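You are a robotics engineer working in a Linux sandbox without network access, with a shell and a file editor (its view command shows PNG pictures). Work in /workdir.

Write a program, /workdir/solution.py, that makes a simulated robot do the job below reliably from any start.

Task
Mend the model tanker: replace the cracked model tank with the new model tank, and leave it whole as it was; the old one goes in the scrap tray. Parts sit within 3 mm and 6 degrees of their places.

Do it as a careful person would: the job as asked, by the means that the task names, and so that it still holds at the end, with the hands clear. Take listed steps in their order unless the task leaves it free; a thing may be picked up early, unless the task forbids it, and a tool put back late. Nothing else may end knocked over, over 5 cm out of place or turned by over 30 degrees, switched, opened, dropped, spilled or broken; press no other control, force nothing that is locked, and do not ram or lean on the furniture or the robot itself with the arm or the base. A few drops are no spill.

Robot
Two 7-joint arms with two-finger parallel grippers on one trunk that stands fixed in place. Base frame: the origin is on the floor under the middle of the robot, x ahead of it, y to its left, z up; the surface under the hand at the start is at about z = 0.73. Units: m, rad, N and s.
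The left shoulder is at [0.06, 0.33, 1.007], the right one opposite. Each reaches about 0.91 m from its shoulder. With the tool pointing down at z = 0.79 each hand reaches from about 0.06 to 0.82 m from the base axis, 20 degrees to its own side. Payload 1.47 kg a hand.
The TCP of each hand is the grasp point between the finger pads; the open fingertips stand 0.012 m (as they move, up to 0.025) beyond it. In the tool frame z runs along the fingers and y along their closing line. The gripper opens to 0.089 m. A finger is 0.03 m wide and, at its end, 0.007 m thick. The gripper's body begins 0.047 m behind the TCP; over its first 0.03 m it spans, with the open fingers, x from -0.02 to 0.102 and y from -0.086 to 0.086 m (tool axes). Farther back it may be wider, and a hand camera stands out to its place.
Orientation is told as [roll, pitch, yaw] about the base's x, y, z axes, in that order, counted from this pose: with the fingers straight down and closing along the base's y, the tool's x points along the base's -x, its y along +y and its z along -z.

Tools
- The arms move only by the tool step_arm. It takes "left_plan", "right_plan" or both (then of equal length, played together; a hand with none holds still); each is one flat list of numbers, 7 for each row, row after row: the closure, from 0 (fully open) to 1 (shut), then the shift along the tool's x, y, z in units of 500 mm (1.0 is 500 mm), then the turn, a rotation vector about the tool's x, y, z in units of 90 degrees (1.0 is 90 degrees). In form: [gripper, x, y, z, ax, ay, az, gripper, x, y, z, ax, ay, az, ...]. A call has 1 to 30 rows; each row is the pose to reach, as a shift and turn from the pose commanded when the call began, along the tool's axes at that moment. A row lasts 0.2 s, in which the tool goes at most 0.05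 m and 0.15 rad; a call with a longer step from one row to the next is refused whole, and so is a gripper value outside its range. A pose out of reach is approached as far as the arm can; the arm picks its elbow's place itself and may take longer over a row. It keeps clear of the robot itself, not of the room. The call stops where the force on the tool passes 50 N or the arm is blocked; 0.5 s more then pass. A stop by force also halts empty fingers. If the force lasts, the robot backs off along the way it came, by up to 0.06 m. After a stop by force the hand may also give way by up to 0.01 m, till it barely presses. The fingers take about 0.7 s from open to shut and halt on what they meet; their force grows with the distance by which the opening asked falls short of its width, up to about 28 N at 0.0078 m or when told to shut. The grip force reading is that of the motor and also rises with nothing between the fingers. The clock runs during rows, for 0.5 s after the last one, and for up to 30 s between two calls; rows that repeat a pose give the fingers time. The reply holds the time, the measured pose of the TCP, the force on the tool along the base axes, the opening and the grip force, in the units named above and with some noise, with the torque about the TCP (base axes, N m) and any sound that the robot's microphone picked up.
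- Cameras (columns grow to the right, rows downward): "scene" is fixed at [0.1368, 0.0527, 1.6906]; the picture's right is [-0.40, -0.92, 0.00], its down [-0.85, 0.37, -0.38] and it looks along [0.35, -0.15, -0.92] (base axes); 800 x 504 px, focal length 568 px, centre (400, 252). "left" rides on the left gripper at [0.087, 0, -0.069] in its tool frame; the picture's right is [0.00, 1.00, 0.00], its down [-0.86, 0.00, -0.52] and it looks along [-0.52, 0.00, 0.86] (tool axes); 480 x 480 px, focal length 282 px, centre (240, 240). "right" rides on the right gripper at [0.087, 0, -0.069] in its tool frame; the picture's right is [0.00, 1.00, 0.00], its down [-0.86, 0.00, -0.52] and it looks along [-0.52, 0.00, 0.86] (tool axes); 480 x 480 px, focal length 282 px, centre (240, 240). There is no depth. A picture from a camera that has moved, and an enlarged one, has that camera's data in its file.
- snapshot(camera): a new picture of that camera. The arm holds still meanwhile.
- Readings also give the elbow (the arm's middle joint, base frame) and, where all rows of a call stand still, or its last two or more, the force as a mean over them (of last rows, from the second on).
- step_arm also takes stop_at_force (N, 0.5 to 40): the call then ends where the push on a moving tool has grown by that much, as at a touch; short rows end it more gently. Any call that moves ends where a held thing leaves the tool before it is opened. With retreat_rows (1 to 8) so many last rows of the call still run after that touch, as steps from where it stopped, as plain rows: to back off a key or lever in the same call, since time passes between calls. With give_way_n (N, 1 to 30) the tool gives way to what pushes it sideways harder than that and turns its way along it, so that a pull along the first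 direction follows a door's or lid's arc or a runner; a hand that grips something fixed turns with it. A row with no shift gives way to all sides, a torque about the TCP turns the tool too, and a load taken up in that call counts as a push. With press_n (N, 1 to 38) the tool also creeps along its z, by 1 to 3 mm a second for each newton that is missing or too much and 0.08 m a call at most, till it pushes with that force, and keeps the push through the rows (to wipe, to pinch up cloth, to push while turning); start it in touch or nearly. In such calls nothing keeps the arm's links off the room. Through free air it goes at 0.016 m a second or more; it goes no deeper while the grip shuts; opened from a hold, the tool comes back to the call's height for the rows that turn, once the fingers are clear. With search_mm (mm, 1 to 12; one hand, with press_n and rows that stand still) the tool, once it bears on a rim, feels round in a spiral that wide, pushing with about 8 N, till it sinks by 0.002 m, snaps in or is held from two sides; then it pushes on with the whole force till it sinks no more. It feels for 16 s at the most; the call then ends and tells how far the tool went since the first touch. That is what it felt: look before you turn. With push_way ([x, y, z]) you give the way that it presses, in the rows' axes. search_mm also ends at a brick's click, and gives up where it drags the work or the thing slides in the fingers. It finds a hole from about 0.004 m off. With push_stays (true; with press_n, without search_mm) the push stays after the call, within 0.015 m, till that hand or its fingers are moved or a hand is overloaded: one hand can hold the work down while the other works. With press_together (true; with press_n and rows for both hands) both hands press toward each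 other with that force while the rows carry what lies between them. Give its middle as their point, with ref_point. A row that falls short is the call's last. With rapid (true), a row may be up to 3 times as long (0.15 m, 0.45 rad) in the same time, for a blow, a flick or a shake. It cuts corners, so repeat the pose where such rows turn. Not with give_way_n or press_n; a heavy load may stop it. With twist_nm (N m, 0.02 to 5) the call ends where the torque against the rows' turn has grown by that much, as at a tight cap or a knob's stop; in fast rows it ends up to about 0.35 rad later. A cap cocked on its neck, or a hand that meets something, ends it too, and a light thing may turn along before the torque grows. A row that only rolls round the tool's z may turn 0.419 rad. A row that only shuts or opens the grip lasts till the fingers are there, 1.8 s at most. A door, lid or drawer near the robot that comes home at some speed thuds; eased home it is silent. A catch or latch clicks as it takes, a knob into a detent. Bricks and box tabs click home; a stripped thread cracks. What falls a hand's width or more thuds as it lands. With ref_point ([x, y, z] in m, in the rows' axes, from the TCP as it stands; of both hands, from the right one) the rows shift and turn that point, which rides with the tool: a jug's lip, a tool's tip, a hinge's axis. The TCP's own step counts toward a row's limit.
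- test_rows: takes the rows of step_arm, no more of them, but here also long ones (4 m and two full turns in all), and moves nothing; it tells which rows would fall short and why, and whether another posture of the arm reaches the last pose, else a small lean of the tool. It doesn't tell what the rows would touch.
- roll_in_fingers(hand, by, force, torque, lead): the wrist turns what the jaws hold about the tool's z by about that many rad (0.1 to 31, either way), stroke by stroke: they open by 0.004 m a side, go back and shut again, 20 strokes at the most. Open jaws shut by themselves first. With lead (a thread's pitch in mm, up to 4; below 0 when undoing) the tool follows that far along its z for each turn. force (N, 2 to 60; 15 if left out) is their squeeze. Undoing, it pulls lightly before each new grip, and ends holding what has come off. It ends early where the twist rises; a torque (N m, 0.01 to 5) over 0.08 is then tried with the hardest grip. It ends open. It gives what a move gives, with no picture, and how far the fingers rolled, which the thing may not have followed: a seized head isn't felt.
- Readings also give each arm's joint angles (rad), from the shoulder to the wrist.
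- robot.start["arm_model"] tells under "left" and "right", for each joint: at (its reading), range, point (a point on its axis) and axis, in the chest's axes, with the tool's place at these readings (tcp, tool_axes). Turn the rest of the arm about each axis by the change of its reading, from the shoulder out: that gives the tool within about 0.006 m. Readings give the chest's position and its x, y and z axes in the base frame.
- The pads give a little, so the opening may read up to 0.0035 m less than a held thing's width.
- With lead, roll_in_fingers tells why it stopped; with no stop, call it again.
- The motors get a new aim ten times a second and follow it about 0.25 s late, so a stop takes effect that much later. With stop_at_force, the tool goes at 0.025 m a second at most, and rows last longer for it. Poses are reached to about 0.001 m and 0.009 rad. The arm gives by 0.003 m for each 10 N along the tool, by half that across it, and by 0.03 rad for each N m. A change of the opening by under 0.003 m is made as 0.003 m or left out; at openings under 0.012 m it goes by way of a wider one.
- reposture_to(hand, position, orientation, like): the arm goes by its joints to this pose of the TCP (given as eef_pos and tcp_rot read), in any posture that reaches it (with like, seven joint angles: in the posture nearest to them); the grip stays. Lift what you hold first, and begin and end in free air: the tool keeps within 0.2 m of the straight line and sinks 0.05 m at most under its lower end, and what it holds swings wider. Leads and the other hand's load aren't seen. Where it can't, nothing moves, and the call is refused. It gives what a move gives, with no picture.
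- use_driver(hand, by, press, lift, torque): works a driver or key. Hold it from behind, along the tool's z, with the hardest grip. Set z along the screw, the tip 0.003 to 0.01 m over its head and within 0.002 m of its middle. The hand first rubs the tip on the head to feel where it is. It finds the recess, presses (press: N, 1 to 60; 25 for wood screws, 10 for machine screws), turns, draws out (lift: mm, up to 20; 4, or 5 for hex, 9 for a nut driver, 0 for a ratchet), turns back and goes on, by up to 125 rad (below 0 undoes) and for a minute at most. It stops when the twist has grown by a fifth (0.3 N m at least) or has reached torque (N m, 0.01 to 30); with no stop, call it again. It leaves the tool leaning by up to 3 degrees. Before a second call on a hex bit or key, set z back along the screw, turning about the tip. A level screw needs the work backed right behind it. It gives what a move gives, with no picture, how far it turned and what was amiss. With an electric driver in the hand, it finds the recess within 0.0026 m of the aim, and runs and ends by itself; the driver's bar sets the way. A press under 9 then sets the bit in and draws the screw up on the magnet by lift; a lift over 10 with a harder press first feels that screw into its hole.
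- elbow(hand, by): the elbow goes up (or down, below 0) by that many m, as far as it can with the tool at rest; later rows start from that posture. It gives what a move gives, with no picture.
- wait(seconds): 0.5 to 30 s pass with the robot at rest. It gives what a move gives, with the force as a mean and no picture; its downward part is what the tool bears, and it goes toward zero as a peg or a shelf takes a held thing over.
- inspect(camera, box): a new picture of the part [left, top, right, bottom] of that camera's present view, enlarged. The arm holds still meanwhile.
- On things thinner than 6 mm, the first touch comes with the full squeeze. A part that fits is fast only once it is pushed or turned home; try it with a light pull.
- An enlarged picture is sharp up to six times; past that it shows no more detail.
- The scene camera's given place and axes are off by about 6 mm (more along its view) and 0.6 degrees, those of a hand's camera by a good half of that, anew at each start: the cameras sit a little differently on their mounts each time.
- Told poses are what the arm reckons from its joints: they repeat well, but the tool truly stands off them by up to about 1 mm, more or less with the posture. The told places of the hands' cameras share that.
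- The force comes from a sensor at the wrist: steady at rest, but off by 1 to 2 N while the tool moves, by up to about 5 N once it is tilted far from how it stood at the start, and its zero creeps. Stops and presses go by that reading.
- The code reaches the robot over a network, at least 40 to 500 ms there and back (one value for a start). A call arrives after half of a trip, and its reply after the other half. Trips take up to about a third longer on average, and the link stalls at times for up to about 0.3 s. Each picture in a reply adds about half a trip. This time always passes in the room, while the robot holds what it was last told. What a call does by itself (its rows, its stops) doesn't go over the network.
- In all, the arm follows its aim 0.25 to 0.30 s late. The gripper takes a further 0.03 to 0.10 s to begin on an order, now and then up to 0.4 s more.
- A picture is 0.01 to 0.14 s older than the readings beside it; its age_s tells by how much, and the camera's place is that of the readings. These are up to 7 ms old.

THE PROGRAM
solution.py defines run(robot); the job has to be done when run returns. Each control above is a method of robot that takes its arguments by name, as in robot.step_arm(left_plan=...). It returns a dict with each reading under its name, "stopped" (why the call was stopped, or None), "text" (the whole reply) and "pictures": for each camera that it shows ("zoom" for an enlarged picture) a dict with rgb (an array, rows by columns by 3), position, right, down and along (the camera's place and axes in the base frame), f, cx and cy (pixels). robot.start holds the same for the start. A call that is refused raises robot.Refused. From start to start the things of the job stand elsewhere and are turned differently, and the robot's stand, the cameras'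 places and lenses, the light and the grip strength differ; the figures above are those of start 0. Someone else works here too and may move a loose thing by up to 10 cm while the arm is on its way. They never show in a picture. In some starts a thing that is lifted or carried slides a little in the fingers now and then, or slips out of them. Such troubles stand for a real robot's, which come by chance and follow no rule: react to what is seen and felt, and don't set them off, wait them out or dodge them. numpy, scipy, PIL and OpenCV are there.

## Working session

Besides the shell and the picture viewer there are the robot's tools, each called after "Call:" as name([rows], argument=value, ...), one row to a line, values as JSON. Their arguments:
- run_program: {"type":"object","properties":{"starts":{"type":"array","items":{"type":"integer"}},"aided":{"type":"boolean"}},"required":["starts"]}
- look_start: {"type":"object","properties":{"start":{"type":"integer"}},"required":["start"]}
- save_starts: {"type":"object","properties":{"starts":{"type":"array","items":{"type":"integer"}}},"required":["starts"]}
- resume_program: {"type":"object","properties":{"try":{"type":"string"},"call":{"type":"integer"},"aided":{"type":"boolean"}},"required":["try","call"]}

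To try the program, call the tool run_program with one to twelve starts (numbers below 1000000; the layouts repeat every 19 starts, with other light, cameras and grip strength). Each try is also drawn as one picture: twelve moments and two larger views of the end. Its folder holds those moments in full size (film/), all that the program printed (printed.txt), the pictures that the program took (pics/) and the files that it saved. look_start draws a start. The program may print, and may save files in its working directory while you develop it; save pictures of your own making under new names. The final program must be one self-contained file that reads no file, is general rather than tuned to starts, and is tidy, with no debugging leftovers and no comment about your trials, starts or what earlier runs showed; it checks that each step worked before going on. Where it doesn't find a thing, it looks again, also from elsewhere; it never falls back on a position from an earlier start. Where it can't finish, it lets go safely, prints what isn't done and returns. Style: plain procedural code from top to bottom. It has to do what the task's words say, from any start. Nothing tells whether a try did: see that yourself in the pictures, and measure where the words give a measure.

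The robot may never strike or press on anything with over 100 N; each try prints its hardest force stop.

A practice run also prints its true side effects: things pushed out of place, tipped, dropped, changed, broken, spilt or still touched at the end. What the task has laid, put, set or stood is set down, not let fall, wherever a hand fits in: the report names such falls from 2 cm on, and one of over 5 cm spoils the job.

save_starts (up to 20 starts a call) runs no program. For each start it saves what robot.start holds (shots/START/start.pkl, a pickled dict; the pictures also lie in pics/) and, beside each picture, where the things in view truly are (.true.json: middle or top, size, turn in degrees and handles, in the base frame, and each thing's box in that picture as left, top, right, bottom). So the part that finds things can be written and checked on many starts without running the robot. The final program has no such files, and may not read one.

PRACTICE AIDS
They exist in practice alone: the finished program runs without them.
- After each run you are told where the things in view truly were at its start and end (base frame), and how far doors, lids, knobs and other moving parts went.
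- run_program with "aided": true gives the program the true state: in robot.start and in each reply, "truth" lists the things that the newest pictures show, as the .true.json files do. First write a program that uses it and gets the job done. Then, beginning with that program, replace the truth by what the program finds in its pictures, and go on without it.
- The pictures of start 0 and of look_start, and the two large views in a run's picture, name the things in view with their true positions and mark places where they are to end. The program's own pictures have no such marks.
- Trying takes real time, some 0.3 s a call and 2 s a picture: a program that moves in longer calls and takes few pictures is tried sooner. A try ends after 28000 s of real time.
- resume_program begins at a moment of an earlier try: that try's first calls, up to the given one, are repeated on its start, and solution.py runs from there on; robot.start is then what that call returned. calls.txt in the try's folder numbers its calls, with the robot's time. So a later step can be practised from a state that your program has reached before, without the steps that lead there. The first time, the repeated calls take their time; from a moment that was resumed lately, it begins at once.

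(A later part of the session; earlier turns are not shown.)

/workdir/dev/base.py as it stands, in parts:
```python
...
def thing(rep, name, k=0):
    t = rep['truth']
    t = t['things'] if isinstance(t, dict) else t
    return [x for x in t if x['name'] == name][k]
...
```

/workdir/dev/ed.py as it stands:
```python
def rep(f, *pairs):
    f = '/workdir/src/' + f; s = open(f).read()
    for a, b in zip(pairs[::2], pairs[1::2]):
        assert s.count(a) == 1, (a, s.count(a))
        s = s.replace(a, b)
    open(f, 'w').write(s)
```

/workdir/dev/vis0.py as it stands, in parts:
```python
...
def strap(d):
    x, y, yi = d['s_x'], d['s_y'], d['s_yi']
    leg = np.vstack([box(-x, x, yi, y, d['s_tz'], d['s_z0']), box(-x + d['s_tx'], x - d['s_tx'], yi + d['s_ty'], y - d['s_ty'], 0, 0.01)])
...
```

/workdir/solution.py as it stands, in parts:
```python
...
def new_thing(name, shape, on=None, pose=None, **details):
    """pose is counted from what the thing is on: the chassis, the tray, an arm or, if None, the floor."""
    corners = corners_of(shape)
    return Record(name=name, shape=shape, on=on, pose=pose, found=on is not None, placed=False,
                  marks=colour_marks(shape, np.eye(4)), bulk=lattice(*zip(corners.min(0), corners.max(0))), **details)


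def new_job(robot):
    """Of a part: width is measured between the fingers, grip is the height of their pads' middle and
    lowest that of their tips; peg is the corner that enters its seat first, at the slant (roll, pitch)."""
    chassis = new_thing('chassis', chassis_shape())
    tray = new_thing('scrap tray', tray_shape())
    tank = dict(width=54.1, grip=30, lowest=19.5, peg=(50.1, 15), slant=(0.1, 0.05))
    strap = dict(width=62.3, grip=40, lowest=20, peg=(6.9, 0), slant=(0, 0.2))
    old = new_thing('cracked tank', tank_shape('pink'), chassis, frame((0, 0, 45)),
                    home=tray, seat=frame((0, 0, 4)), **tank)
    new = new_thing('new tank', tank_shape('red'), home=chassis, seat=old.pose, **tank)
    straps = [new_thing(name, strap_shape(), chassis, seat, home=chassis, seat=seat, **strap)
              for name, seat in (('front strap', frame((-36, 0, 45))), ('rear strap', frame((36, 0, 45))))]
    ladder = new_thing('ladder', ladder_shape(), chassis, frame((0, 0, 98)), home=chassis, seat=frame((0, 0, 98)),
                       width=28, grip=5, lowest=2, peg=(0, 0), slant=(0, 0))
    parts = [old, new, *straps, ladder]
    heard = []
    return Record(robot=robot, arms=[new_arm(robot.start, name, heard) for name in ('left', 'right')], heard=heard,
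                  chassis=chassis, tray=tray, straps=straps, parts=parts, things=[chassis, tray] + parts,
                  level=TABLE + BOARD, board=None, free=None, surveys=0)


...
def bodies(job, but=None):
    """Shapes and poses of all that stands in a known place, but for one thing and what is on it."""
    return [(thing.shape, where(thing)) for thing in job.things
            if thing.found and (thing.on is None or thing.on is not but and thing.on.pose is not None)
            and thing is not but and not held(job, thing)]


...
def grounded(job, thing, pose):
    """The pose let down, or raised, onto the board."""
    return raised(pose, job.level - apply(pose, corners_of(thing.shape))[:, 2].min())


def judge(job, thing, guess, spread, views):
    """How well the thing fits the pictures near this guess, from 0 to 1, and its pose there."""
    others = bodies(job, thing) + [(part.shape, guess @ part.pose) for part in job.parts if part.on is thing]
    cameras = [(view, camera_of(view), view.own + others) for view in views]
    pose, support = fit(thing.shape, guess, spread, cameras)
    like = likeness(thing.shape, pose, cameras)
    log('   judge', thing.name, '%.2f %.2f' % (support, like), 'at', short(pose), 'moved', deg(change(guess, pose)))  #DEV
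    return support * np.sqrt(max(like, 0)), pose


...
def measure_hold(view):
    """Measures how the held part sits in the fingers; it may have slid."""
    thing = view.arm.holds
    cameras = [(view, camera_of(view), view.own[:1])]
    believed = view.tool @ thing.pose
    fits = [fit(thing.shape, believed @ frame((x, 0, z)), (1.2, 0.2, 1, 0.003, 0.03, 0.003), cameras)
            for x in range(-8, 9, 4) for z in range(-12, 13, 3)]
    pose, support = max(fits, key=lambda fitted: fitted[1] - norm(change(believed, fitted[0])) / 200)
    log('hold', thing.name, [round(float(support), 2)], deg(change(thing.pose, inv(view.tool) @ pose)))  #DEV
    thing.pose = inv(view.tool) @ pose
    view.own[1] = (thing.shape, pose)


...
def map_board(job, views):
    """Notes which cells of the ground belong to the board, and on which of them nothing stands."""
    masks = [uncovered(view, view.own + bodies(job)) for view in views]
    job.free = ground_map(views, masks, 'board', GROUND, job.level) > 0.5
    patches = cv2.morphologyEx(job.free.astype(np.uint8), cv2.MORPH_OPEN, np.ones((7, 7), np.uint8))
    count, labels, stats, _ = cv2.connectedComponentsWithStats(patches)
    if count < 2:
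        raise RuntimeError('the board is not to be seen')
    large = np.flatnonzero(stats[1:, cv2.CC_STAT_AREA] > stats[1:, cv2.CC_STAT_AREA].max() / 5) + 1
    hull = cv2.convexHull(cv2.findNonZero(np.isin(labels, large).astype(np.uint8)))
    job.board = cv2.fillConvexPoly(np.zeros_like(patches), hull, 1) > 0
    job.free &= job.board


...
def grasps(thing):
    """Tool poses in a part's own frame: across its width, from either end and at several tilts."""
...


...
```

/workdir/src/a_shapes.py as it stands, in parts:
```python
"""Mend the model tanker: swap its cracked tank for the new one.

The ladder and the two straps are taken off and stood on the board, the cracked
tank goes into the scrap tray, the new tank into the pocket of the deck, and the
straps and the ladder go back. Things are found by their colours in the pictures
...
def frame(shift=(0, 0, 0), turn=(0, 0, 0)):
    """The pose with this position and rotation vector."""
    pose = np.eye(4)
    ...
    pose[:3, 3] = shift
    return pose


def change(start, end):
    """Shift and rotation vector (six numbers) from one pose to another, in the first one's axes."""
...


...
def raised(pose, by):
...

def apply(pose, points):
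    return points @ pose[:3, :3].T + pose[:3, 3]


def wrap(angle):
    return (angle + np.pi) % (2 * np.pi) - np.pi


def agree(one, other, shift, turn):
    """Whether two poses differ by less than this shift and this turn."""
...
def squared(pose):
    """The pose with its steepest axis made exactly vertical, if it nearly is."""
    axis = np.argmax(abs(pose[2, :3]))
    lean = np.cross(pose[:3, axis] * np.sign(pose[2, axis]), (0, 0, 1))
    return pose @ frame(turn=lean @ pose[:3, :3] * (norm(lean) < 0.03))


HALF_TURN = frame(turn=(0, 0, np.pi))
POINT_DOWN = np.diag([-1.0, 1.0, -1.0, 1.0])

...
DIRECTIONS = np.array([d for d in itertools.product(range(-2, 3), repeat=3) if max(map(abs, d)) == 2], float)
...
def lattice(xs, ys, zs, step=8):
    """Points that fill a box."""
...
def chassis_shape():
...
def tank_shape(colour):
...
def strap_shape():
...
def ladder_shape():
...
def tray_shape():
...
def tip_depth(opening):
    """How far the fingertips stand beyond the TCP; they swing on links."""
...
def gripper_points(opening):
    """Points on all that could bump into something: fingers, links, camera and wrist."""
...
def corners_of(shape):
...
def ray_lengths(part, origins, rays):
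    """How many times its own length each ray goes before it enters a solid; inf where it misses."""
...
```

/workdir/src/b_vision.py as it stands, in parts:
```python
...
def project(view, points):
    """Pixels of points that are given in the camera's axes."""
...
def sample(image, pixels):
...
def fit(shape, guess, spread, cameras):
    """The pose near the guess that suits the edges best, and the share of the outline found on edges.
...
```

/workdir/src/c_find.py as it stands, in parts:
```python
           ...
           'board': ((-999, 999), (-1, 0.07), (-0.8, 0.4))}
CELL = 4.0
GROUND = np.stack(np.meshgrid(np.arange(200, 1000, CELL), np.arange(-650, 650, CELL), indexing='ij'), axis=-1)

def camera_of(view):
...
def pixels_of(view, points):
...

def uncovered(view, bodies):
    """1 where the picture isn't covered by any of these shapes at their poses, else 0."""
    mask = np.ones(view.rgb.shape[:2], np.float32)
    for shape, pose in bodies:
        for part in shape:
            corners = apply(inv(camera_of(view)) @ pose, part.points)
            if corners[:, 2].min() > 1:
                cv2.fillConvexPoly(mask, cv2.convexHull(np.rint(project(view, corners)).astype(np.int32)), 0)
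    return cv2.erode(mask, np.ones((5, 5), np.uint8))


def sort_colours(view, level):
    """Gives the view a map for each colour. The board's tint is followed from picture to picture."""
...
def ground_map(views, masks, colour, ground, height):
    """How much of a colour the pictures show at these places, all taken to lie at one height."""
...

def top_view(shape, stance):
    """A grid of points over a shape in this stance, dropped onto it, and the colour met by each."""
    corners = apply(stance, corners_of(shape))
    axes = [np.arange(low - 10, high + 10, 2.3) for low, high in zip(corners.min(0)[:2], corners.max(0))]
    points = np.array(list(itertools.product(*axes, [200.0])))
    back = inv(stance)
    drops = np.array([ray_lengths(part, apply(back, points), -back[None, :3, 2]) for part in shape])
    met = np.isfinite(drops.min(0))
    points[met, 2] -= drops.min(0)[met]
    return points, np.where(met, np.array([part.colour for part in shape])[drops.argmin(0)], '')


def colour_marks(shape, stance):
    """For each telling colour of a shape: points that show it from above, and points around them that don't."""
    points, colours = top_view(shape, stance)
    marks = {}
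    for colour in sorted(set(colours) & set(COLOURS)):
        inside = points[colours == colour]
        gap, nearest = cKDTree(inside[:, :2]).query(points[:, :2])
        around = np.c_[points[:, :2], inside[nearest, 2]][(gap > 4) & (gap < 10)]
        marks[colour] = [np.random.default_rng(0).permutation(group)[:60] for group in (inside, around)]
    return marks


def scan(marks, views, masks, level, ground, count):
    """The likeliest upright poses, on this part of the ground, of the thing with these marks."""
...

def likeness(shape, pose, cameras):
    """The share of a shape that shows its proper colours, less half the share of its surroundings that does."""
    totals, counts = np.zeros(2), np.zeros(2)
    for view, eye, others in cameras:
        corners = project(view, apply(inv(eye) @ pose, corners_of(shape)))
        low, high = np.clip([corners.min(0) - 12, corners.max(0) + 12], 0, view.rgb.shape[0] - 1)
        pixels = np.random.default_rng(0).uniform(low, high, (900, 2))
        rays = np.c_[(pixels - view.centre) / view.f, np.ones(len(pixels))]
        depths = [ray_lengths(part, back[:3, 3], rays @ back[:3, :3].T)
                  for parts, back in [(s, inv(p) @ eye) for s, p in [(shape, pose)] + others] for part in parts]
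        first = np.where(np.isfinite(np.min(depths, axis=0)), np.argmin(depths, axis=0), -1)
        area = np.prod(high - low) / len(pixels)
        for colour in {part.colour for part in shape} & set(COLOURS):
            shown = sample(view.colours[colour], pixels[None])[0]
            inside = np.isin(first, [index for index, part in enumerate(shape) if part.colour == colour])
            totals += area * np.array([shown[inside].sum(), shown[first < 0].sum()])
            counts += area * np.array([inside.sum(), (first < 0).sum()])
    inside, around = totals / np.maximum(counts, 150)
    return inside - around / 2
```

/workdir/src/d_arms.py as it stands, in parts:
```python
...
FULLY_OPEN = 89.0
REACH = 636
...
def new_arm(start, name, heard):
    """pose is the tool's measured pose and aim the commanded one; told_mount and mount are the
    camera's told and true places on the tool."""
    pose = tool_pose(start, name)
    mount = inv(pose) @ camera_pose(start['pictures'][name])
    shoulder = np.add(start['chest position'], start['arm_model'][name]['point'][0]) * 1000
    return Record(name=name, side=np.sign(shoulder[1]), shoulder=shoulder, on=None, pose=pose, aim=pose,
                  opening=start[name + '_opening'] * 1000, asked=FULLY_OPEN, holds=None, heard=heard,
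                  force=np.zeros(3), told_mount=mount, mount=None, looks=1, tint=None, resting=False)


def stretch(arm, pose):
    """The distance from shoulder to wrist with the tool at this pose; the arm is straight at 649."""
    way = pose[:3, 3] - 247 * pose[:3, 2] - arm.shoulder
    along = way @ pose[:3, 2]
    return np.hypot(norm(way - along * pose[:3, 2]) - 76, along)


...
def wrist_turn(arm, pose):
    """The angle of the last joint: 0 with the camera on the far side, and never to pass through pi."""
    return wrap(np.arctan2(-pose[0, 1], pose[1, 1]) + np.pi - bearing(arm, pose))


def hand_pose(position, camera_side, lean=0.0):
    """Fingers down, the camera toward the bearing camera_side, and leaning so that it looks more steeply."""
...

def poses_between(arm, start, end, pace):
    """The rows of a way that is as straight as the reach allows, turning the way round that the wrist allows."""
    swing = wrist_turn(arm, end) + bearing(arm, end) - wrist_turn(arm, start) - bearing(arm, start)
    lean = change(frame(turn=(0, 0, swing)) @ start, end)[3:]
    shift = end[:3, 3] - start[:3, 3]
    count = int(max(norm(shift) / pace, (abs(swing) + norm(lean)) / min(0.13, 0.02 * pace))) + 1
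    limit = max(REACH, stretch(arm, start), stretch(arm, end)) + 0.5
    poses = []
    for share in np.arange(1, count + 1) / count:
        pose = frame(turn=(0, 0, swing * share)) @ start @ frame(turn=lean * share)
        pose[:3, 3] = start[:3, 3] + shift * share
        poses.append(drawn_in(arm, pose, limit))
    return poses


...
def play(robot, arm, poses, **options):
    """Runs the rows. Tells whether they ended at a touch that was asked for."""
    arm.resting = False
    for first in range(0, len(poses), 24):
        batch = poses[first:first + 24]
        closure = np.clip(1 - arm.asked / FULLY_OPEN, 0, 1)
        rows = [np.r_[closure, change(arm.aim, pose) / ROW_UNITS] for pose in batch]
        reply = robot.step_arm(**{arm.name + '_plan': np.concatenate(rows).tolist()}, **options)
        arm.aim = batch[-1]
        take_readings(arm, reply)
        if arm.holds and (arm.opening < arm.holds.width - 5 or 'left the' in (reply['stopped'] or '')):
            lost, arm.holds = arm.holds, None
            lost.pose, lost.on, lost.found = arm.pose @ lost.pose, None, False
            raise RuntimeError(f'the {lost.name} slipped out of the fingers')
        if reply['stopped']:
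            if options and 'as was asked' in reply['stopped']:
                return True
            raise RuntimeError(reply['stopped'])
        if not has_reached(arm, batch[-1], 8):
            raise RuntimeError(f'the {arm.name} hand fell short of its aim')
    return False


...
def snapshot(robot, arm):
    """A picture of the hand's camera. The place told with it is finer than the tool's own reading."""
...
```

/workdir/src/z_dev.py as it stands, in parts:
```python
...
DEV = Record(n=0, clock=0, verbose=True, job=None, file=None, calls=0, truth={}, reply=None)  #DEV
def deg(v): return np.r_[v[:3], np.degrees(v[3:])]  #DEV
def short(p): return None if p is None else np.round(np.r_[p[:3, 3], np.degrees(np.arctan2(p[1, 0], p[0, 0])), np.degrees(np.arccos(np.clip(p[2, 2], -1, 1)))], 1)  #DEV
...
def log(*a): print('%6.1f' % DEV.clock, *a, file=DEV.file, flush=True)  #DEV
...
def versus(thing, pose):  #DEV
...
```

View /workdir/v/a.png

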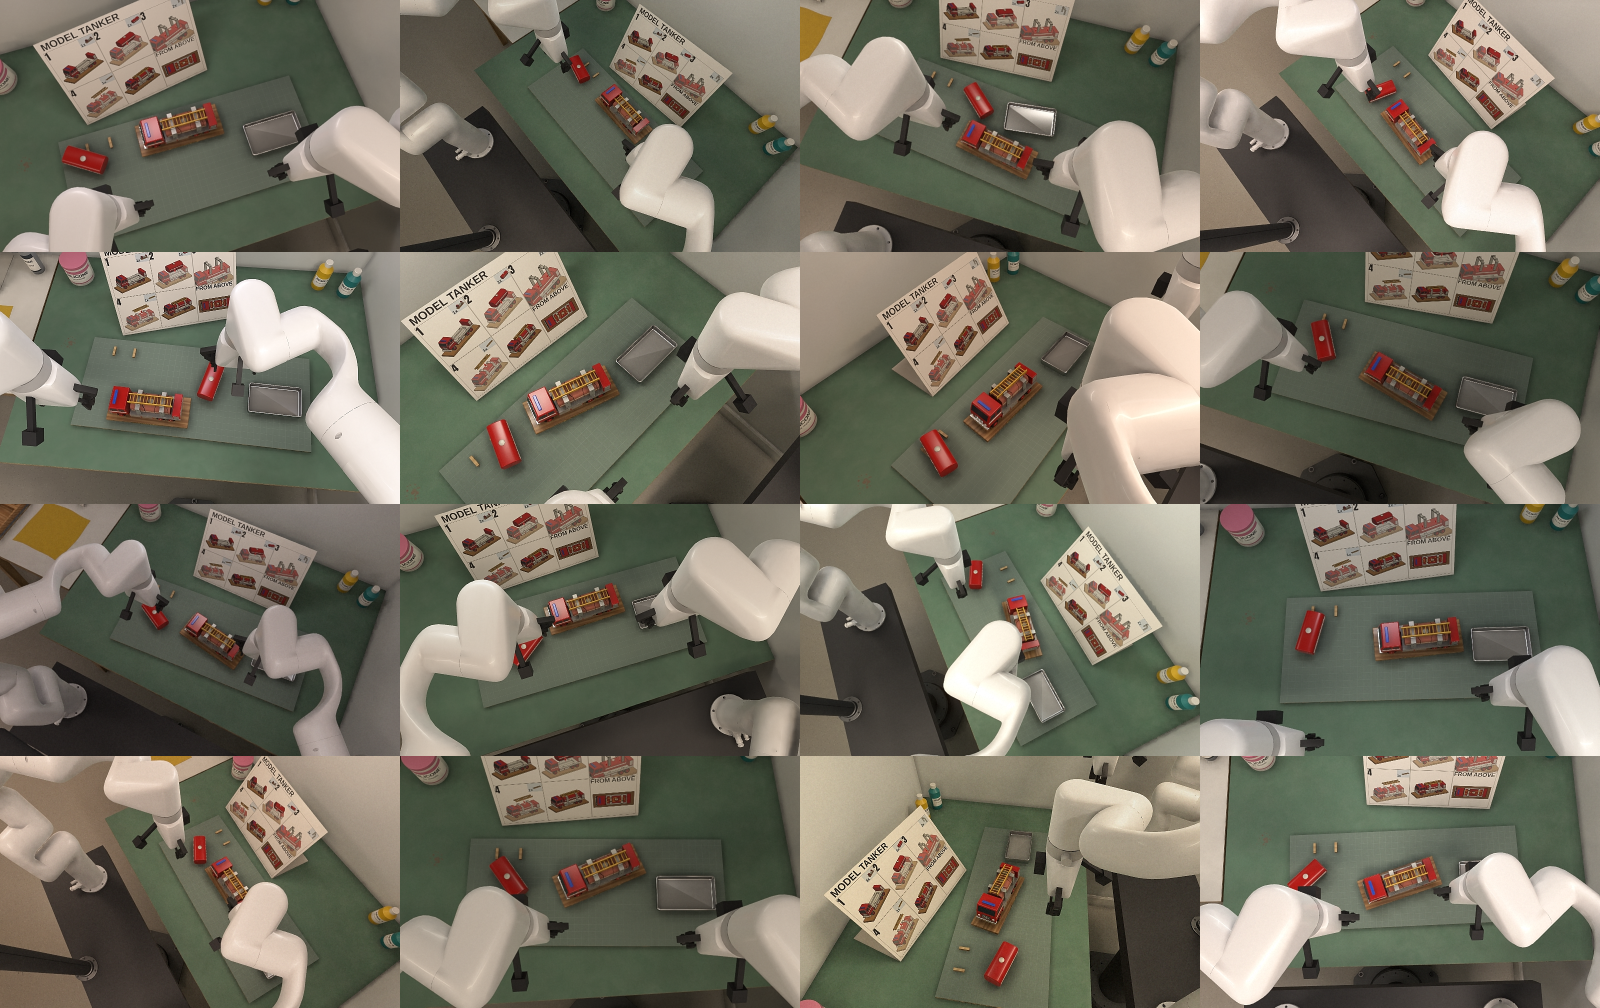

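```bash
cd /workdir; python - <<'E'
exec(open('dev/ed.py').read())
rep('a_shapes.py',
"""def apply(pose, points):
    return points @ pose[:3, :3].T + pose[:3, 3]
""", """def apply(pose, points):
    return points @ pose[:3, :3].T + pose[:3, 3]


def apply_each(poses, points):
    return points @ np.swapaxes(poses[..., :3, :3], -1, -2) + poses[..., None, :3, 3]
""",
'''    """The pose with its steepest axis made exactly vertical, if it nearly is."""''', '''    """The pose with its steepest axis made vertical."""''',
"lean @ pose[:3, :3] * (norm(lean) < 0.03))", "lean @ pose[:3, :3])",
"HALF_TURN = frame(turn=(0, 0, np.pi))\n", "EITHER_END = [np.eye(4), frame(turn=(0, 0, np.pi))]\n")

rep('c_find.py',
'''def uncovered(view, bodies):
    """1 where the picture isn't covered by any of these shapes at their poses, else 0."""
    mask = np.ones(view.rgb.shape[:2], np.float32)
    for shape, pose in bodies:
        for part in shape:
            corners = apply(inv(camera_of(view)) @ pose, part.points)
            if corners[:, 2].min() > 1:
                cv2.fillConvexPoly(mask, cv2.convexHull(np.rint(project(view, corners)).astype(np.int32)), 0)
    return cv2.erode(mask, np.ones((5, 5), np.uint8))
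''', '''def uncovered(view, bodies, colours=None):
    """0 where the picture shows one of these shapes at its pose (in one of these colours), else 1."""
    mask = np.ones(view.rgb.shape[:2], np.float32)
    solids = [(apply(pose, part.points), part.colour) for shape, pose in bodies for part in shape]
    for points, colour in sorted(solids, key=lambda placed: placed[0][:, 2].max()):
        corners = apply(inv(camera_of(view)), points)
        if corners[:, 2].min() > 1:
            hull = cv2.convexHull(np.rint(project(view, corners)).astype(np.int32))
            cv2.fillConvexPoly(mask, hull, float(colours is not None and colour not in colours))
    return cv2.erode(mask, np.ones((5, 5), np.uint8))
''',
"CELL = 4.0\n", """LOOKALIKES = {'red': ['red'], 'pink': ['wood'], 'yellow': [], 'silver': ['silver', 'tin', 'deck', 'shade', 'white']}
CELL = 4.0
""",
'''def top_view(shape, stance):
    """A grid of points over a shape in this stance, dropped onto it, and the colour met by each."""
    corners = apply(stance, corners_of(shape))
''', '''def top_view(shape):
    """A grid of points over an upright shape, dropped onto it, and the colour met by each."""
    corners = corners_of(shape)
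''',
"""    back = inv(stance)
    drops = np.array([ray_lengths(part, apply(back, points), -back[None, :3, 2]) for part in shape])
""", """    drops = np.array([ray_lengths(part, points, np.array([[0, 0, -1.0]])) for part in shape])
""",
"def colour_marks(shape, stance):", "def colour_marks(shape):", "top_view(shape, stance)\n", "top_view(shape)\n",
"def likeness(shape, pose, cameras):", '''def skin_of(shape, count=160):
    """Points on a shape's surface, points a little way off them, the normals there and the colours."""
    corners = corners_of(shape)
    points = np.random.default_rng(0).uniform(corners.min(0) - 8, corners.max(0) + 8, (4000, 3))
    heights = np.array([points @ DIRECTIONS.T - part.extent for part in shape])
    nearest = heights.max(2).argmin(0)
    heights = heights[nearest, np.arange(len(points))]
    gaps, normals = heights.max(1), DIRECTIONS[heights.argmax(1)]
    chosen = np.flatnonzero((gaps > 0) & (gaps < 2))[:count]
    surface = points[chosen] - normals[chosen] * (gaps[chosen, None] + 0.5)
    colours = np.array([part.colour for part in shape])[nearest[chosen]]
    return surface, surface + 6 * normals[chosen], normals[chosen], colours


def tumble_search(shape, views, others, middle, reach):
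    """The likeliest poses, any way up, of a part within this reach of a place.

    Random poses are nudged about and thinned out by how much of the part's colour
    the pictures show on its upper faces, and how little beside it.
    """
    colour, random = shape[0].colour, np.random.default_rng(0)
    surface, beside, normals, colours = skin_of(shape)
    masks = [uncovered(view, view.own) for view in views]
    images = [np.dstack([view.colours[colour] * mask * (0.3 + 0.7 * uncovered(view, others, LOOKALIKES[colour])), mask])
              for view, mask in zip(views, masks)]

    def shown(points, blur):
        total = sum(sample(cv2.GaussianBlur(image, (0, 0), blur), pixels_of(view, points))
                    for view, image in zip(views, images))
        return total[..., 0] / np.maximum(total[..., 1], 2) * (points[..., 2] > middle[2])

    def merit(poses, blur):
        rise = poses[:, 2, :3] @ normals.T
        upper = shown(apply_each(poses, surface), blur) * np.where(colours == colour, 1, -1)
        return (np.average(upper, 1, np.maximum(rise, 1e-6))
                - 0.7 * np.average(shown(apply_each(poses, beside), blur), 1, 1.001 - abs(rise)))

    def nudges(count, shift, turn):
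        steps = np.tile(np.eye(4), (count, 1, 1))
        steps[:, :3, :3] = Rotation.from_rotvec(random.normal(0, turn, (count, 3))).as_matrix()
        pivots = random.choice(surface, count)
        steps[:, :3, 3] = pivots - apply_each(steps, pivots[:, None])[:, 0] + random.normal(0, shift, (count, 3))
        return steps

    places = middle + random.uniform((-reach, -reach, 0), (reach, reach, 150), (1000, 1000, 3))
    odds = shown(places, 1).ravel().astype(float) ** 4 + 1e-12
    poses = nudges(16000, 0, 3)
    poses[:, :3, 3] += random.choice(places.reshape(-1, 3), len(poses), p=odds / odds.sum())
    poses[:, :3, 3] -= apply_each(poses, random.choice(surface, (len(poses), 1)))[:, 0] - poses[:, :3, 3]
    for count, rounds, size in ((1200, 16, 4), (300, 40, 2), (100, 80, 1)):
        merits = merit(poses, size)
        best = np.argsort(-merits)[:count]
        poses, merits = poses[best], merits[best]
        for _ in range(rounds):
            trials = poses @ nudges(count, 0.5 * size, 0.04 * size)
            gains = merit(trials, size) - merits
            poses[gains > 0], merits = trials[gains > 0], merits + np.maximum(gains, 0)
    log('   merits', np.sort(merits)[::-1][:40:4])  #DEV
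    return poses[np.argsort(-merits)]


def likeness(shape, pose, cameras):''')

rep('d_arms.py',
'''def stretch(arm, pose):
    """The distance from shoulder to wrist with the tool at this pose; the arm is straight at 649."""
    way = pose[:3, 3] - 247 * pose[:3, 2] - arm.shoulder
    along = way @ pose[:3, 2]
    return np.hypot(norm(way - along * pose[:3, 2]) - 76, along)
''', '''def wrist_of(pose):
    return pose[..., :3, 3] - 247 * pose[..., :3, 2]


def stretch(arm, pose):
    """The distance from shoulder to wrist joint with the tool at this pose; the arm is straight at 649."""
    way, axis = wrist_of(pose) - arm.shoulder, pose[..., :3, 2]
    return np.hypot(norm(np.cross(way, axis), axis=-1) - 76, (way * axis).sum(-1))
''', """    way = pose[:3, 3] - 247 * pose[:3, 2] - arm.shoulder
    return np.arctan2(way[1], way[0])
""", """    way = wrist_of(pose) - arm.shoulder
    return np.arctan2(way[..., 1], way[..., 0])
""", "np.arctan2(-pose[0, 1], pose[1, 1])", "np.arctan2(-pose[..., 0, 1], pose[..., 1, 1])",
"asked=FULLY_OPEN, holds=None, heard=heard,", "asked=FULLY_OPEN, holds=None, grasp=None, heard=heard,",
"arm.opening < arm.holds.width - 5", "arm.opening < max(arm.grasp.width - 5, 0.5)",
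"def poses_between(", '''def withdrawn(pose, by):
    """The tool drawn up as steeply as it can be without a finger nearing what lies between them."""
    up = np.array([0, 0, 1]) - pose[2, 1] * pose[:3, 1]
    return frame(by * up / norm(up)) @ pose


def poses_between(''')
E
cat > src/e_things.py <<'E'


# ---------------------------------------------------------------------------
# The things of the job
# ---------------------------------------------------------------------------

TABLE, BOARD = 730.0, 9.0
BOARD_SIZE = np.array([320, 760])
QUARTER = np.pi / 2
ACROSS = {'x': (0, 0, QUARTER), 'y': (0, 0, 0), 'z': (QUARTER, 0, 0)}
ALL_ROUND = np.arange(-16, 16) * np.pi / 16


def grasps_of(shape, core, pinches):
    """The ways of holding a part, as tool poses in its own frame.

    A pinch is a point, the axis that the fingers close along, the width there, the tool's tilts about
    that axis and a cost. The fingertips stay inside the box core, and so off what the part lies on.
    Only a proper grasp, from above and across the full width, will do for putting the part in its place.
    """
    grasps, (low, high) = [], np.transpose(core)
    for (point, axis, width, tilts, cost), end in itertools.product(pinches, EITHER_END):
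        tips = np.array([(x, 0, tip_depth(width)) for x in (-16.5, 16.5)])
        for tilt in tilts:
            tool = frame(point, ACROSS[axis]) @ end @ frame(turn=(0, tilt, 0)) @ POINT_DOWN @ frame((0, 0, 11 - tips[0, 2]))
            corners = apply(tool, tips)
            tool[:3, 3] += ((tool[:3, 2] < -0.6) * np.maximum(low - corners.min(0), 0)
                            - (tool[:3, 2] > 0.6) * np.maximum(corners.max(0) - high, 0))
            if apply(inv(tool), corners_of(shape))[:, 2].min() > -42:
                grasps += [Record(tool=tool @ frame((0, 0, -back)), point=np.array(point), width=width, cost=cost + extra,
                                  opening=width + room, proper=axis == 'y' and abs(tilt) < 0.6)
                           for room, back, extra in ((18, 0, 0), (8, 0, 5), (8, 4, 10))]
    return grasps


def tank_details(colour):
    """Of a part: stances are the turns in which it may be stood on the board; peg is the corner
    that enters its seat first, at the slant (roll, pitch)."""
    shape = tank_shape(colour)
    pinches = ([((x, 0, 30), 'y', 54.1, ALL_ROUND, abs(x) / 6) for x in (0, -30, 30)]
               + [((x, 0, 24.5), 'z', 48.9, ALL_ROUND, 8) for x in (-30, 30)])
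    return dict(shape=shape, grasps=grasps_of(shape, ((-58, 58), (-25, 25), (19.5, 47)), pinches),
                stances=[(0, 0, 0), (0, QUARTER, 0), (0, -QUARTER, 0)], peg=(50.1, 15), slant=(0.1, 0.05))


def strap_details():
    shape = strap_shape()
    pinches = ([((0, 0, 40), 'y', 62.3, ALL_ROUND, 0)]
               + [((0, y, 45), 'x', 13.8, ALL_ROUND, 8) for y in (-22, 22)]
               + [((0, y, 22), 'y', 3.7, (-QUARTER, QUARTER), 8) for y in (-29.3, 29.3)])
    return dict(shape=shape, grasps=grasps_of(shape, ((-5.4, 5.4), (-29, 29), (20, 57)), pinches),
                stances=[(0, 0, 0), (0, QUARTER, 0), (0, -QUARTER, 0)], peg=(6.9, 0), slant=(0, 0.2))


def ladder_details():
    """One that lies on its side is tipped, so that it sinks flat. It is alike either way up."""
    shape = ladder_shape()
    pinches = ([((x, 0, 5), 'y', 28, ALL_ROUND, abs(x) / 3) for x in (0, -45, 45)]
               + [((0, y, 4.9), 'z', 9.8, ALL_ROUND, 8) for y in (-12.5, 12.5)])
    return dict(shape=shape, grasps=grasps_of(shape, ((-64, 64), (-12, 12), (2, 7.8)), pinches),
                stances=[(0, 0, 0), (1, 0, 0), (-1, 0, 0)], peg=(0, 0), slant=(0, 0),
                twins=EITHER_END + [end @ frame((0, 0, 9.8), (np.pi, 0, 0)) for end in EITHER_END])


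def new_thing(name, shape, on=None, pose=None, twins=EITHER_END, **details):
    """pose is counted from what the thing is on: the chassis, the tray, an arm or, if None, the floor.
    twins are the turns that leave it looking the same."""
    corners = corners_of(shape)
    return Record(name=name, shape=shape, on=on, pose=pose, found=on is not None, placed=False, twins=twins,
                  marks=colour_marks(shape), bulk=lattice(*zip(corners.min(0), corners.max(0))), **details)


def new_job(robot):
    """The parts are listed in the order in which they go home; seat is a part's pose there."""
    chassis = new_thing('chassis', chassis_shape(), twins=[np.eye(4)])
    tray = new_thing('scrap tray', tray_shape())
    old = new_thing('cracked tank', on=chassis, pose=frame((0, 0, 45)), home=tray, seat=frame((0, 0, 4)),
                    **tank_details('pink'))
    new = new_thing('new tank', home=chassis, seat=old.pose, **tank_details('red'))
    *straps, ladder = [new_thing(name, on=chassis, pose=frame(seat), home=chassis, seat=frame(seat), **details)
                       for name, seat, details in (('front strap', (-36, 0, 45), strap_details()),
                                                   ('rear strap', (36, 0, 45), strap_details()),
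                                                   ('ladder', (0, 0, 98), ladder_details()))]
    parts, heard = [old, new, *straps, ladder], []
    return Record(robot=robot, arms=[new_arm(robot.start, name, heard) for name in ('left', 'right')], heard=heard,
                  chassis=chassis, tray=tray, tanks=[old, new], straps=straps, ladder=ladder, parts=parts,
                  things=[chassis, tray] + parts, level=TABLE + BOARD, board=None, free=None, surveys=0, failures=[])


def where(thing):
    return thing.pose if thing.on is None else where(thing.on) @ thing.pose


def put_on(thing, carrier, pose):
    thing.on, thing.pose = carrier, pose if carrier is None else inv(where(carrier)) @ pose


def homes(part):
    """The poses in which a part is at home: as it was, and end for end."""
    return [where(part.home) @ part.seat @ end for end in EITHER_END]


def is_home(part, shift, turn):
    return any(agree(home, where(part), shift, turn) for home in homes(part))


def held(job, thing):
    return any(arm.holds is thing for arm in job.arms)


def other_arm(job, arm):
    return next(other for other in job.arms if other is not arm)


def bodies(job, but=None):
    """Shapes and poses of all that stands in a known place, but for one thing and what is on it."""
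    return [(thing.shape, where(thing)) for thing in job.things
            if thing.found and (thing.on is None or thing.on is not but and thing.on.pose is not None)
            and thing is not but and not held(job, thing)]


# ---------------------------------------------------------------------------
# Knowing where the things are
# ---------------------------------------------------------------------------

def cells_of(points):
    cells = np.rint((points[..., :2] - GROUND[0, 0]) / CELL).astype(int)
    return tuple(np.moveaxis(np.clip(cells, 0, np.array(GROUND.shape[:2]) - 1), -1, 0))


def ground_near(points, margin):
    (top, bottom), (left, right) = cells_of(np.array([points.min(0) - margin, points.max(0) + margin]))
    return GROUND[top:bottom + 1, left:right + 1]


def grounded(job, thing, pose):
    """The pose let down, or raised, onto the board."""
    return raised(pose, job.level - apply(pose, corners_of(thing.shape))[:, 2].min())


def expectation(job, thing):
    """The thing's believed pose, laid flat on the board if it nearly is so, and how far that may be off."""
    pose = where(thing) if thing.on else grounded(job, thing, squared(thing.pose))
    if not agree(pose, where(thing), 4.5, 0.06):
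        return where(thing), (2, 2, 2, 0.02, 0.02, 0.02)
    up = abs(pose[2, :3])
    return pose, np.r_[2 - 0.8 * up, 0.003 + 0.017 * up]


def judge(job, thing, guess, spread, views):
    """How well the thing fits the pictures near this guess, from 0 to 1, and its pose there."""
    others = bodies(job, thing) + [(part.shape, guess @ part.pose) for part in job.parts if part.on is thing]
    cameras = [(view, camera_of(view), view.own + others) for view in views]
    pose, support = fit(thing.shape, guess, spread, cameras)
    like = likeness(thing.shape, pose, cameras)
    log('   judge', thing.name, '%.2f %.2f' % (support, like), 'at', short(pose), 'moved', deg(change(guess, pose)))  #DEV
    return support * np.sqrt(max(like, 0)), pose


def likeliest_twin(thing, pose):
    """Of the poses that look the same, the one that is most upright and least turned from the believed one."""
    heading = np.zeros(3) if thing.pose is None else where(thing)[:3, 0]
    return max((pose @ twin for twin in thing.twins), key=lambda twin: 10 * twin[2, 2] + twin[:3, 0] @ heading)


def upright_guesses(job, thing, views, anywhere=False):
    """Poses on the board at which the pictures show the thing's colours, and how far each may be off."""
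    ground = ground_near(GROUND[job.board], 0) if anywhere else ground_near(where(thing)[None, :2, 3], 230)
    masks = [uncovered(view, view.own + bodies(job, thing)) for view in views]
    for pose in scan(thing.marks, views, masks, job.level, ground, 4):
        if job.board[cells_of(pose[:3, 3])]:
            yield likeliest_twin(thing, pose), (5, 4, 1.5, 0.003, 0.003, 0.04)


def tumbled_guesses(job, part, views, middle, reach):
    """The same for a part that may lie any way up, within this reach of a place."""
    guesses = []
    for pose in tumble_search(part.shape, views, bodies(job, part), np.r_[middle[:2], job.level - BOARD], reach):
        if len(guesses) < 6 and not any(agree(pose @ twin, guess, 6, 0.2) for guess in guesses for twin in part.twins):
            guesses.append(pose)
            yield likeliest_twin(part, pose), (2, 2, 2, 0.06, 0.06, 0.06)


def locate(job, thing, views, guesses):
    """Measures the thing where it is believed to be, or else at one of the guesses. Tells whether it is seen."""
    best, pose, carrier = 0, None, thing.on
    if thing.pose is not None:
        best, pose = judge(job, thing, *expectation(job, thing), views)
    if best < 0.65:
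        for guess, spread in guesses:
            score, found_at = judge(job, thing, guess, spread, views)
            if score > max(best + 0.03 * (carrier is not None), 0.36):
                best, pose, carrier = score, found_at, None
    log('locate', thing.name, '%.2f' % best, short(pose), versus(thing, pose))  #DEV
    if best < 0.28:
        return False
    put_on(thing, carrier, pose)
    thing.found, thing.placed = True, thing.placed and carrier is not None
    if thing is job.chassis:
        job.level += (pose[2, 3] - job.level) / 4
    return True


def measure_hold(view):
    """Measures how the held part sits in the fingers; it may have slid."""
    part = view.arm.holds
    cameras = [(view, camera_of(view), view.own[:1])]
    believed, across = view.tool @ part.pose, abs(part.pose[1, :3]).round()
    first, second = np.eye(3)[across == 0]
    spread = np.r_[1.1 - 0.9 * across, 0.003 + 0.027 * across]
    fits = [fit(part.shape, believed @ frame(a * first + b * second), spread, cameras)
            for a in range(-8, 9, 4) for b in range(-12, 13, 3)]
    pose, support = max(fits, key=lambda fitted: fitted[1] - norm(change(believed, fitted[0])) / 200)
    log('hold', part.name, [round(float(support), 2)], deg(change(part.pose, inv(view.tool) @ pose)))  #DEV
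    part.pose = inv(view.tool) @ pose
    view.own[1] = (part.shape, pose)


def look(job, arm):
    view = snapshot(job.robot, arm)
    sort_colours(view, job.level)
    if arm.holds:
        measure_hold(view)
    return view


def map_board(job, views):
    """Notes which cells of the ground belong to the board, and on which of them nothing stands."""
    masks = [uncovered(view, view.own + bodies(job)) for view in views]
    job.free = ground_map(views, masks, 'board', GROUND, job.level) > 0.5
    options = []
    for yaw in np.radians(np.arange(-20, 21)):
        axes = frame(turn=(0, 0, yaw))[:2, :2]
        pattern = (abs((GROUND - GROUND.mean((0, 1))) @ axes) < BOARD_SIZE / 2).all(2).astype(np.float32)
        shares = cv2.filter2D(job.free.astype(np.float32), -1, pattern / pattern.sum(), borderType=cv2.BORDER_CONSTANT)
        options.append((shares.max(), GROUND.reshape(-1, 2)[shares.argmax()], axes))
    share, middle, axes = max(options, key=lambda option: option[0])
    log('board %.2f' % share, middle, np.degrees(np.arcsin(axes[1, 0])).round())  #DEV
    if share < 0.3:
        raise RuntimeError('the board is not to be seen')
    job.on_board = (GROUND - middle) @ axes
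    job.board = (abs(job.on_board) < BOARD_SIZE / 2).all(2)
    job.free &= job.board
E
cat > src/f_plan.py <<'E'


# ---------------------------------------------------------------------------
# Choosing the hand, the grasp and the place
# ---------------------------------------------------------------------------

HOVER = 60
STEEP = -0.55
REST = {'left': hand_pose((330, 400, 1057), 0), 'right': hand_pose((500, -310, 1060), -0.8)}


def relief(job, but=None):
    """The height of what stands on each cell of the ground.

    The leaflet and other things stand behind the board, and there may be walls beyond its ends.
    """
    heights = np.full(GROUND.shape[:2], job.level, np.float32)
    if job.board is not None:
        beyond = abs(job.on_board) - BOARD_SIZE / 2
        heights[beyond.max(2) > 8] -= BOARD
        behind = job.on_board[..., 0] - BOARD_SIZE[0] / 2
        heights += np.clip(np.maximum(behind - 35, beyond[..., 1] - 100) * 3, 0, 260)
    for shape, pose in bodies(job, but):
        for part in shape:
            corners = apply(pose, part.points)
            hull = cv2.convexHull(np.c_[cells_of(corners)[::-1]].astype(np.int32))
            heights = np.maximum(heights, cv2.fillConvexPoly(np.full_like(heights, TABLE - 20), hull, corners[:, 2].max()))
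    return heights


def clearance(tools, points, heights):
    points = apply_each(tools, points)
    return (points[..., 2] - heights[cells_of(points)]).min(-1)


def efforts(arm, tools, points, heights):
    """How awkward it is for the arm to work at each of these poses, with the other one at rest; inf if it can't."""
    reach = stretch(arm, raised(tools, HOVER))
    inmost = np.minimum(arm.side * tools[:, 1, 3], arm.side * wrist_of(tools)[:, 1])
    limit = 200 + min(arm.side * pose[1, 3] for pose in REST.values())
    able = (reach > 300) & (reach < REACH) & (inmost > limit) & (abs(wrist_turn(arm, tools)) < 2.6) & (tools[:, 2, 2] < STEEP)
    able[able] = clearance(tools[able], points[able] if points.ndim == 3 else points, heights) > 0.5
    return np.where(able, (np.maximum(abs(reach - 480) - 110, 0) / 30) ** 2 + (1 - tools[:, 2, 2] ** 2) * 12, np.inf)


def fingertips_on(point, tool):
    """The tool, turned as it is, with the lowest edge of its shut fingertips on this point."""
    tip = apply(tool, np.array([-14.5 * np.clip(tool[2, 0] / 0.06, -1, 1), 0, tip_depth(0)]))
    return frame(point - tip) @ tool


def hold_down_pose(job, helper, strap, pulling, heights):
    """The cost and the pose of the helper's bearing on the cab, the tank or the rear locker,
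    near a strap but clear of the other hand, which is pulling at this pose."""
    chassis, points = where(job.chassis), gripper_points(0)
    other_hand = cKDTree(apply(pulling, gripper_points(70)))
    outward = np.sign(chassis[1, 0] * helper.side)
    tools, costs = [], []
    for x, z in ((-88, 97.2), (-36, 94), (36, 94), (78, 85.4)):
        apart = (x - strap.seat[0, 3]) * outward
        for turn, lean in itertools.product((-0.6, -0.3, 0, 0.3, 0.6), (0.4, 0.6)) if apart > 0 else ():
            turned = hand_pose((0, 0, 0), np.arctan2(*chassis[1::-1, 0] * outward) + turn, -lean)
            tools.append(fingertips_on(apply(chassis, np.array([x, 0, z])), turned))
            gap = other_hand.query(apply(tools[-1], np.vstack([points, points - 30 * tools[-1][2, :3] * -1])))[0].min()
            costs.append(abs(turn) + 300 / gap + apart / 8 if gap > 15 else np.inf)
    costs += efforts(helper, raised(np.array(tools), 9), points, heights)
    return costs.min(), tools[costs.argmin()]


def finger_zone(part, margin):
    half = part.bulk[:, 1].max() + margin
    return lattice((-17, 17), (-half, half), (0, 0), CELL)


def free_spots(job, part):
    """Poses in which a part could stand on the board, in order of their cost: for not being
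    upright, for the lack of room around them and for the way there."""
    free = job.free & (relief(job, part) < job.level + 1)
    for other in job.parts:
        if other is not part and other.found and other.on is None:
            free[cells_of(apply(other.pose, finger_zone(other, 35)))] = False
    room = cv2.distanceTransform(free.astype(np.uint8), cv2.DIST_L2, 3) * CELL
    places = GROUND[::6, ::6][room[::6, ::6] > 24]
    ways = norm(places - where(part)[:2, 3], axis=1)
    heading = np.arctan2(*where(job.chassis)[1::-1, 0])
    spots = []
    for stance, yaw in itertools.product(part.stances, heading + np.arange(8) * np.pi / 4):
        pose = grounded(job, part, frame(turn=(0, 0, yaw)) @ frame(turn=stance))
        footprint = apply(pose, np.vstack([part.bulk, finger_zone(part, 12)]))[:, :2]
        least = room[cells_of(places[:, None] + footprint)].min(1)
        spots += [(20 * any(stance) + 40 / min(gap, 50) + way / 300, frame((*place, 0)) @ pose)
                  for place, gap, way in zip(places, least, ways) if gap >= 8]
    return sorted(spots, key=lambda spot: spot[0])


def plan(job, part, go_home):
    """The arm, the grasp and the goal of a part's next move, and what the goal lies on.

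    A part that is to go home goes by way of the board if no single grasp takes it there.
    Costs are kept in tables with a row for each arm and a column for each grasp.
    """
    heights, here = relief(job, part), where(part)
    tools, proper, plain = (np.array([getattr(grasp, name) for grasp in part.grasps]) for name in ('tool', 'proper', 'cost'))
    points = np.array([gripper_points(grasp.opening) for grasp in part.grasps])

    def costs_at(pose, so_far):
        costs = np.broadcast_to(so_far, (2, len(tools))).astype(float)
        for arm, row in zip(job.arms, costs):
            left = np.isfinite(row)
            row[left] += efforts(arm, pose @ tools[left], points[left], heights)
        for failure in job.failures:
            near = norm((pose @ tools - failure)[:, :3] * (1, 1, 1, 0.03), axis=(1, 2)) < 1
            costs[:, near] += 8
        return costs

    if held(job, part):
        taking = np.where([[arm.holds is part and arm.grasp is grasp for grasp in part.grasps] for arm in job.arms], 0, np.inf)
    else:
        taking = costs_at(here, plain + [[0.4 * arm.resting] for arm in job.arms])
    if part in job.straps and not held(job, part) and is_home(part, 8, 0.2):
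        taking[:, ~proper] = np.inf
        for row, column in np.argwhere(taking < taking.min() + 8):
            bracing = hold_down_pose(job, job.arms[1 - row], part, here @ tools[column], heights)[0]
            taking[row, column] += min(bracing / 10, 8) - 8
    homing = [costs_at(goal, np.where(proper, extra, np.inf))
              for goal, extra in zip(homes(part), (0, 0 if part in job.tanks else 8))]
    options = [(taking + costs, goal, part.home) for costs, goal in zip(homing, homes(part)) if go_home]
    best = min([costs.min() for costs, _, _ in options], default=np.inf)
    if best > (1000 if held(job, part) else 12):
        onward = plain + np.minimum(np.min(homing, axis=0), np.where(tools[:, 2, 2] < STEEP, 30, np.inf))
        for extra, spot in free_spots(job, part):
            if taking.min() + extra + 5 >= best:
                break
            costs = costs_at(spot, taking + extra + 5)
            if costs.min() < best:
                options.append((costs + min(costs_at(spot, onward).min(), 100), spot, None))
                best = min(best, options[-1][0].min())
    if best == np.inf:
        raise RuntimeError(f'no hand can move the {part.name}')
    costs, goal, carrier = min(options, key=lambda option: option[0].min())
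    row, column = np.unravel_index(costs.argmin(), costs.shape)
    log_plan(job, part, best, job.arms[row], part.grasps[column], goal, carrier)  #DEV
    return job.arms[row], part.grasps[column], goal, carrier
E
python - <<'E'
exec(open('/workdir/dev/ed.py').read())
rep('f_plan.py', "            gap = other_hand.query(apply(tools[-1], np.vstack([points, points - 30 * tools[-1][2, :3] * -1])))[0].min()\n", "            gap = min(other_hand.query(apply(raised(tools[-1], up), points))[0].min() for up in (0, 30))\n",
"""        taking[:, ~proper] = np.inf
        for row, column in np.argwhere(taking < taking.min() + 8):
            bracing = hold_down_pose(job, job.arms[1 - row], part, here @ tools[column], heights)[0]
            taking[row, column] += min(bracing / 10, 8) - 8
""", """        taking[:, ~proper | (plain > 0)] = np.inf
        for row, column in np.argwhere(np.isfinite(taking)):
            bracing = hold_down_pose(job, job.arms[1 - row], part, here @ tools[column], heights)[0]
            taking[row, column] += min(bracing / 10, 30)
""")
rep('e_things.py', "board=None, free=None, surveys=0, failures=[])", "board=None, on_board=None, free=None,\n                  surveys=0, failures=[])")
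E
```

```text
(no output)
```

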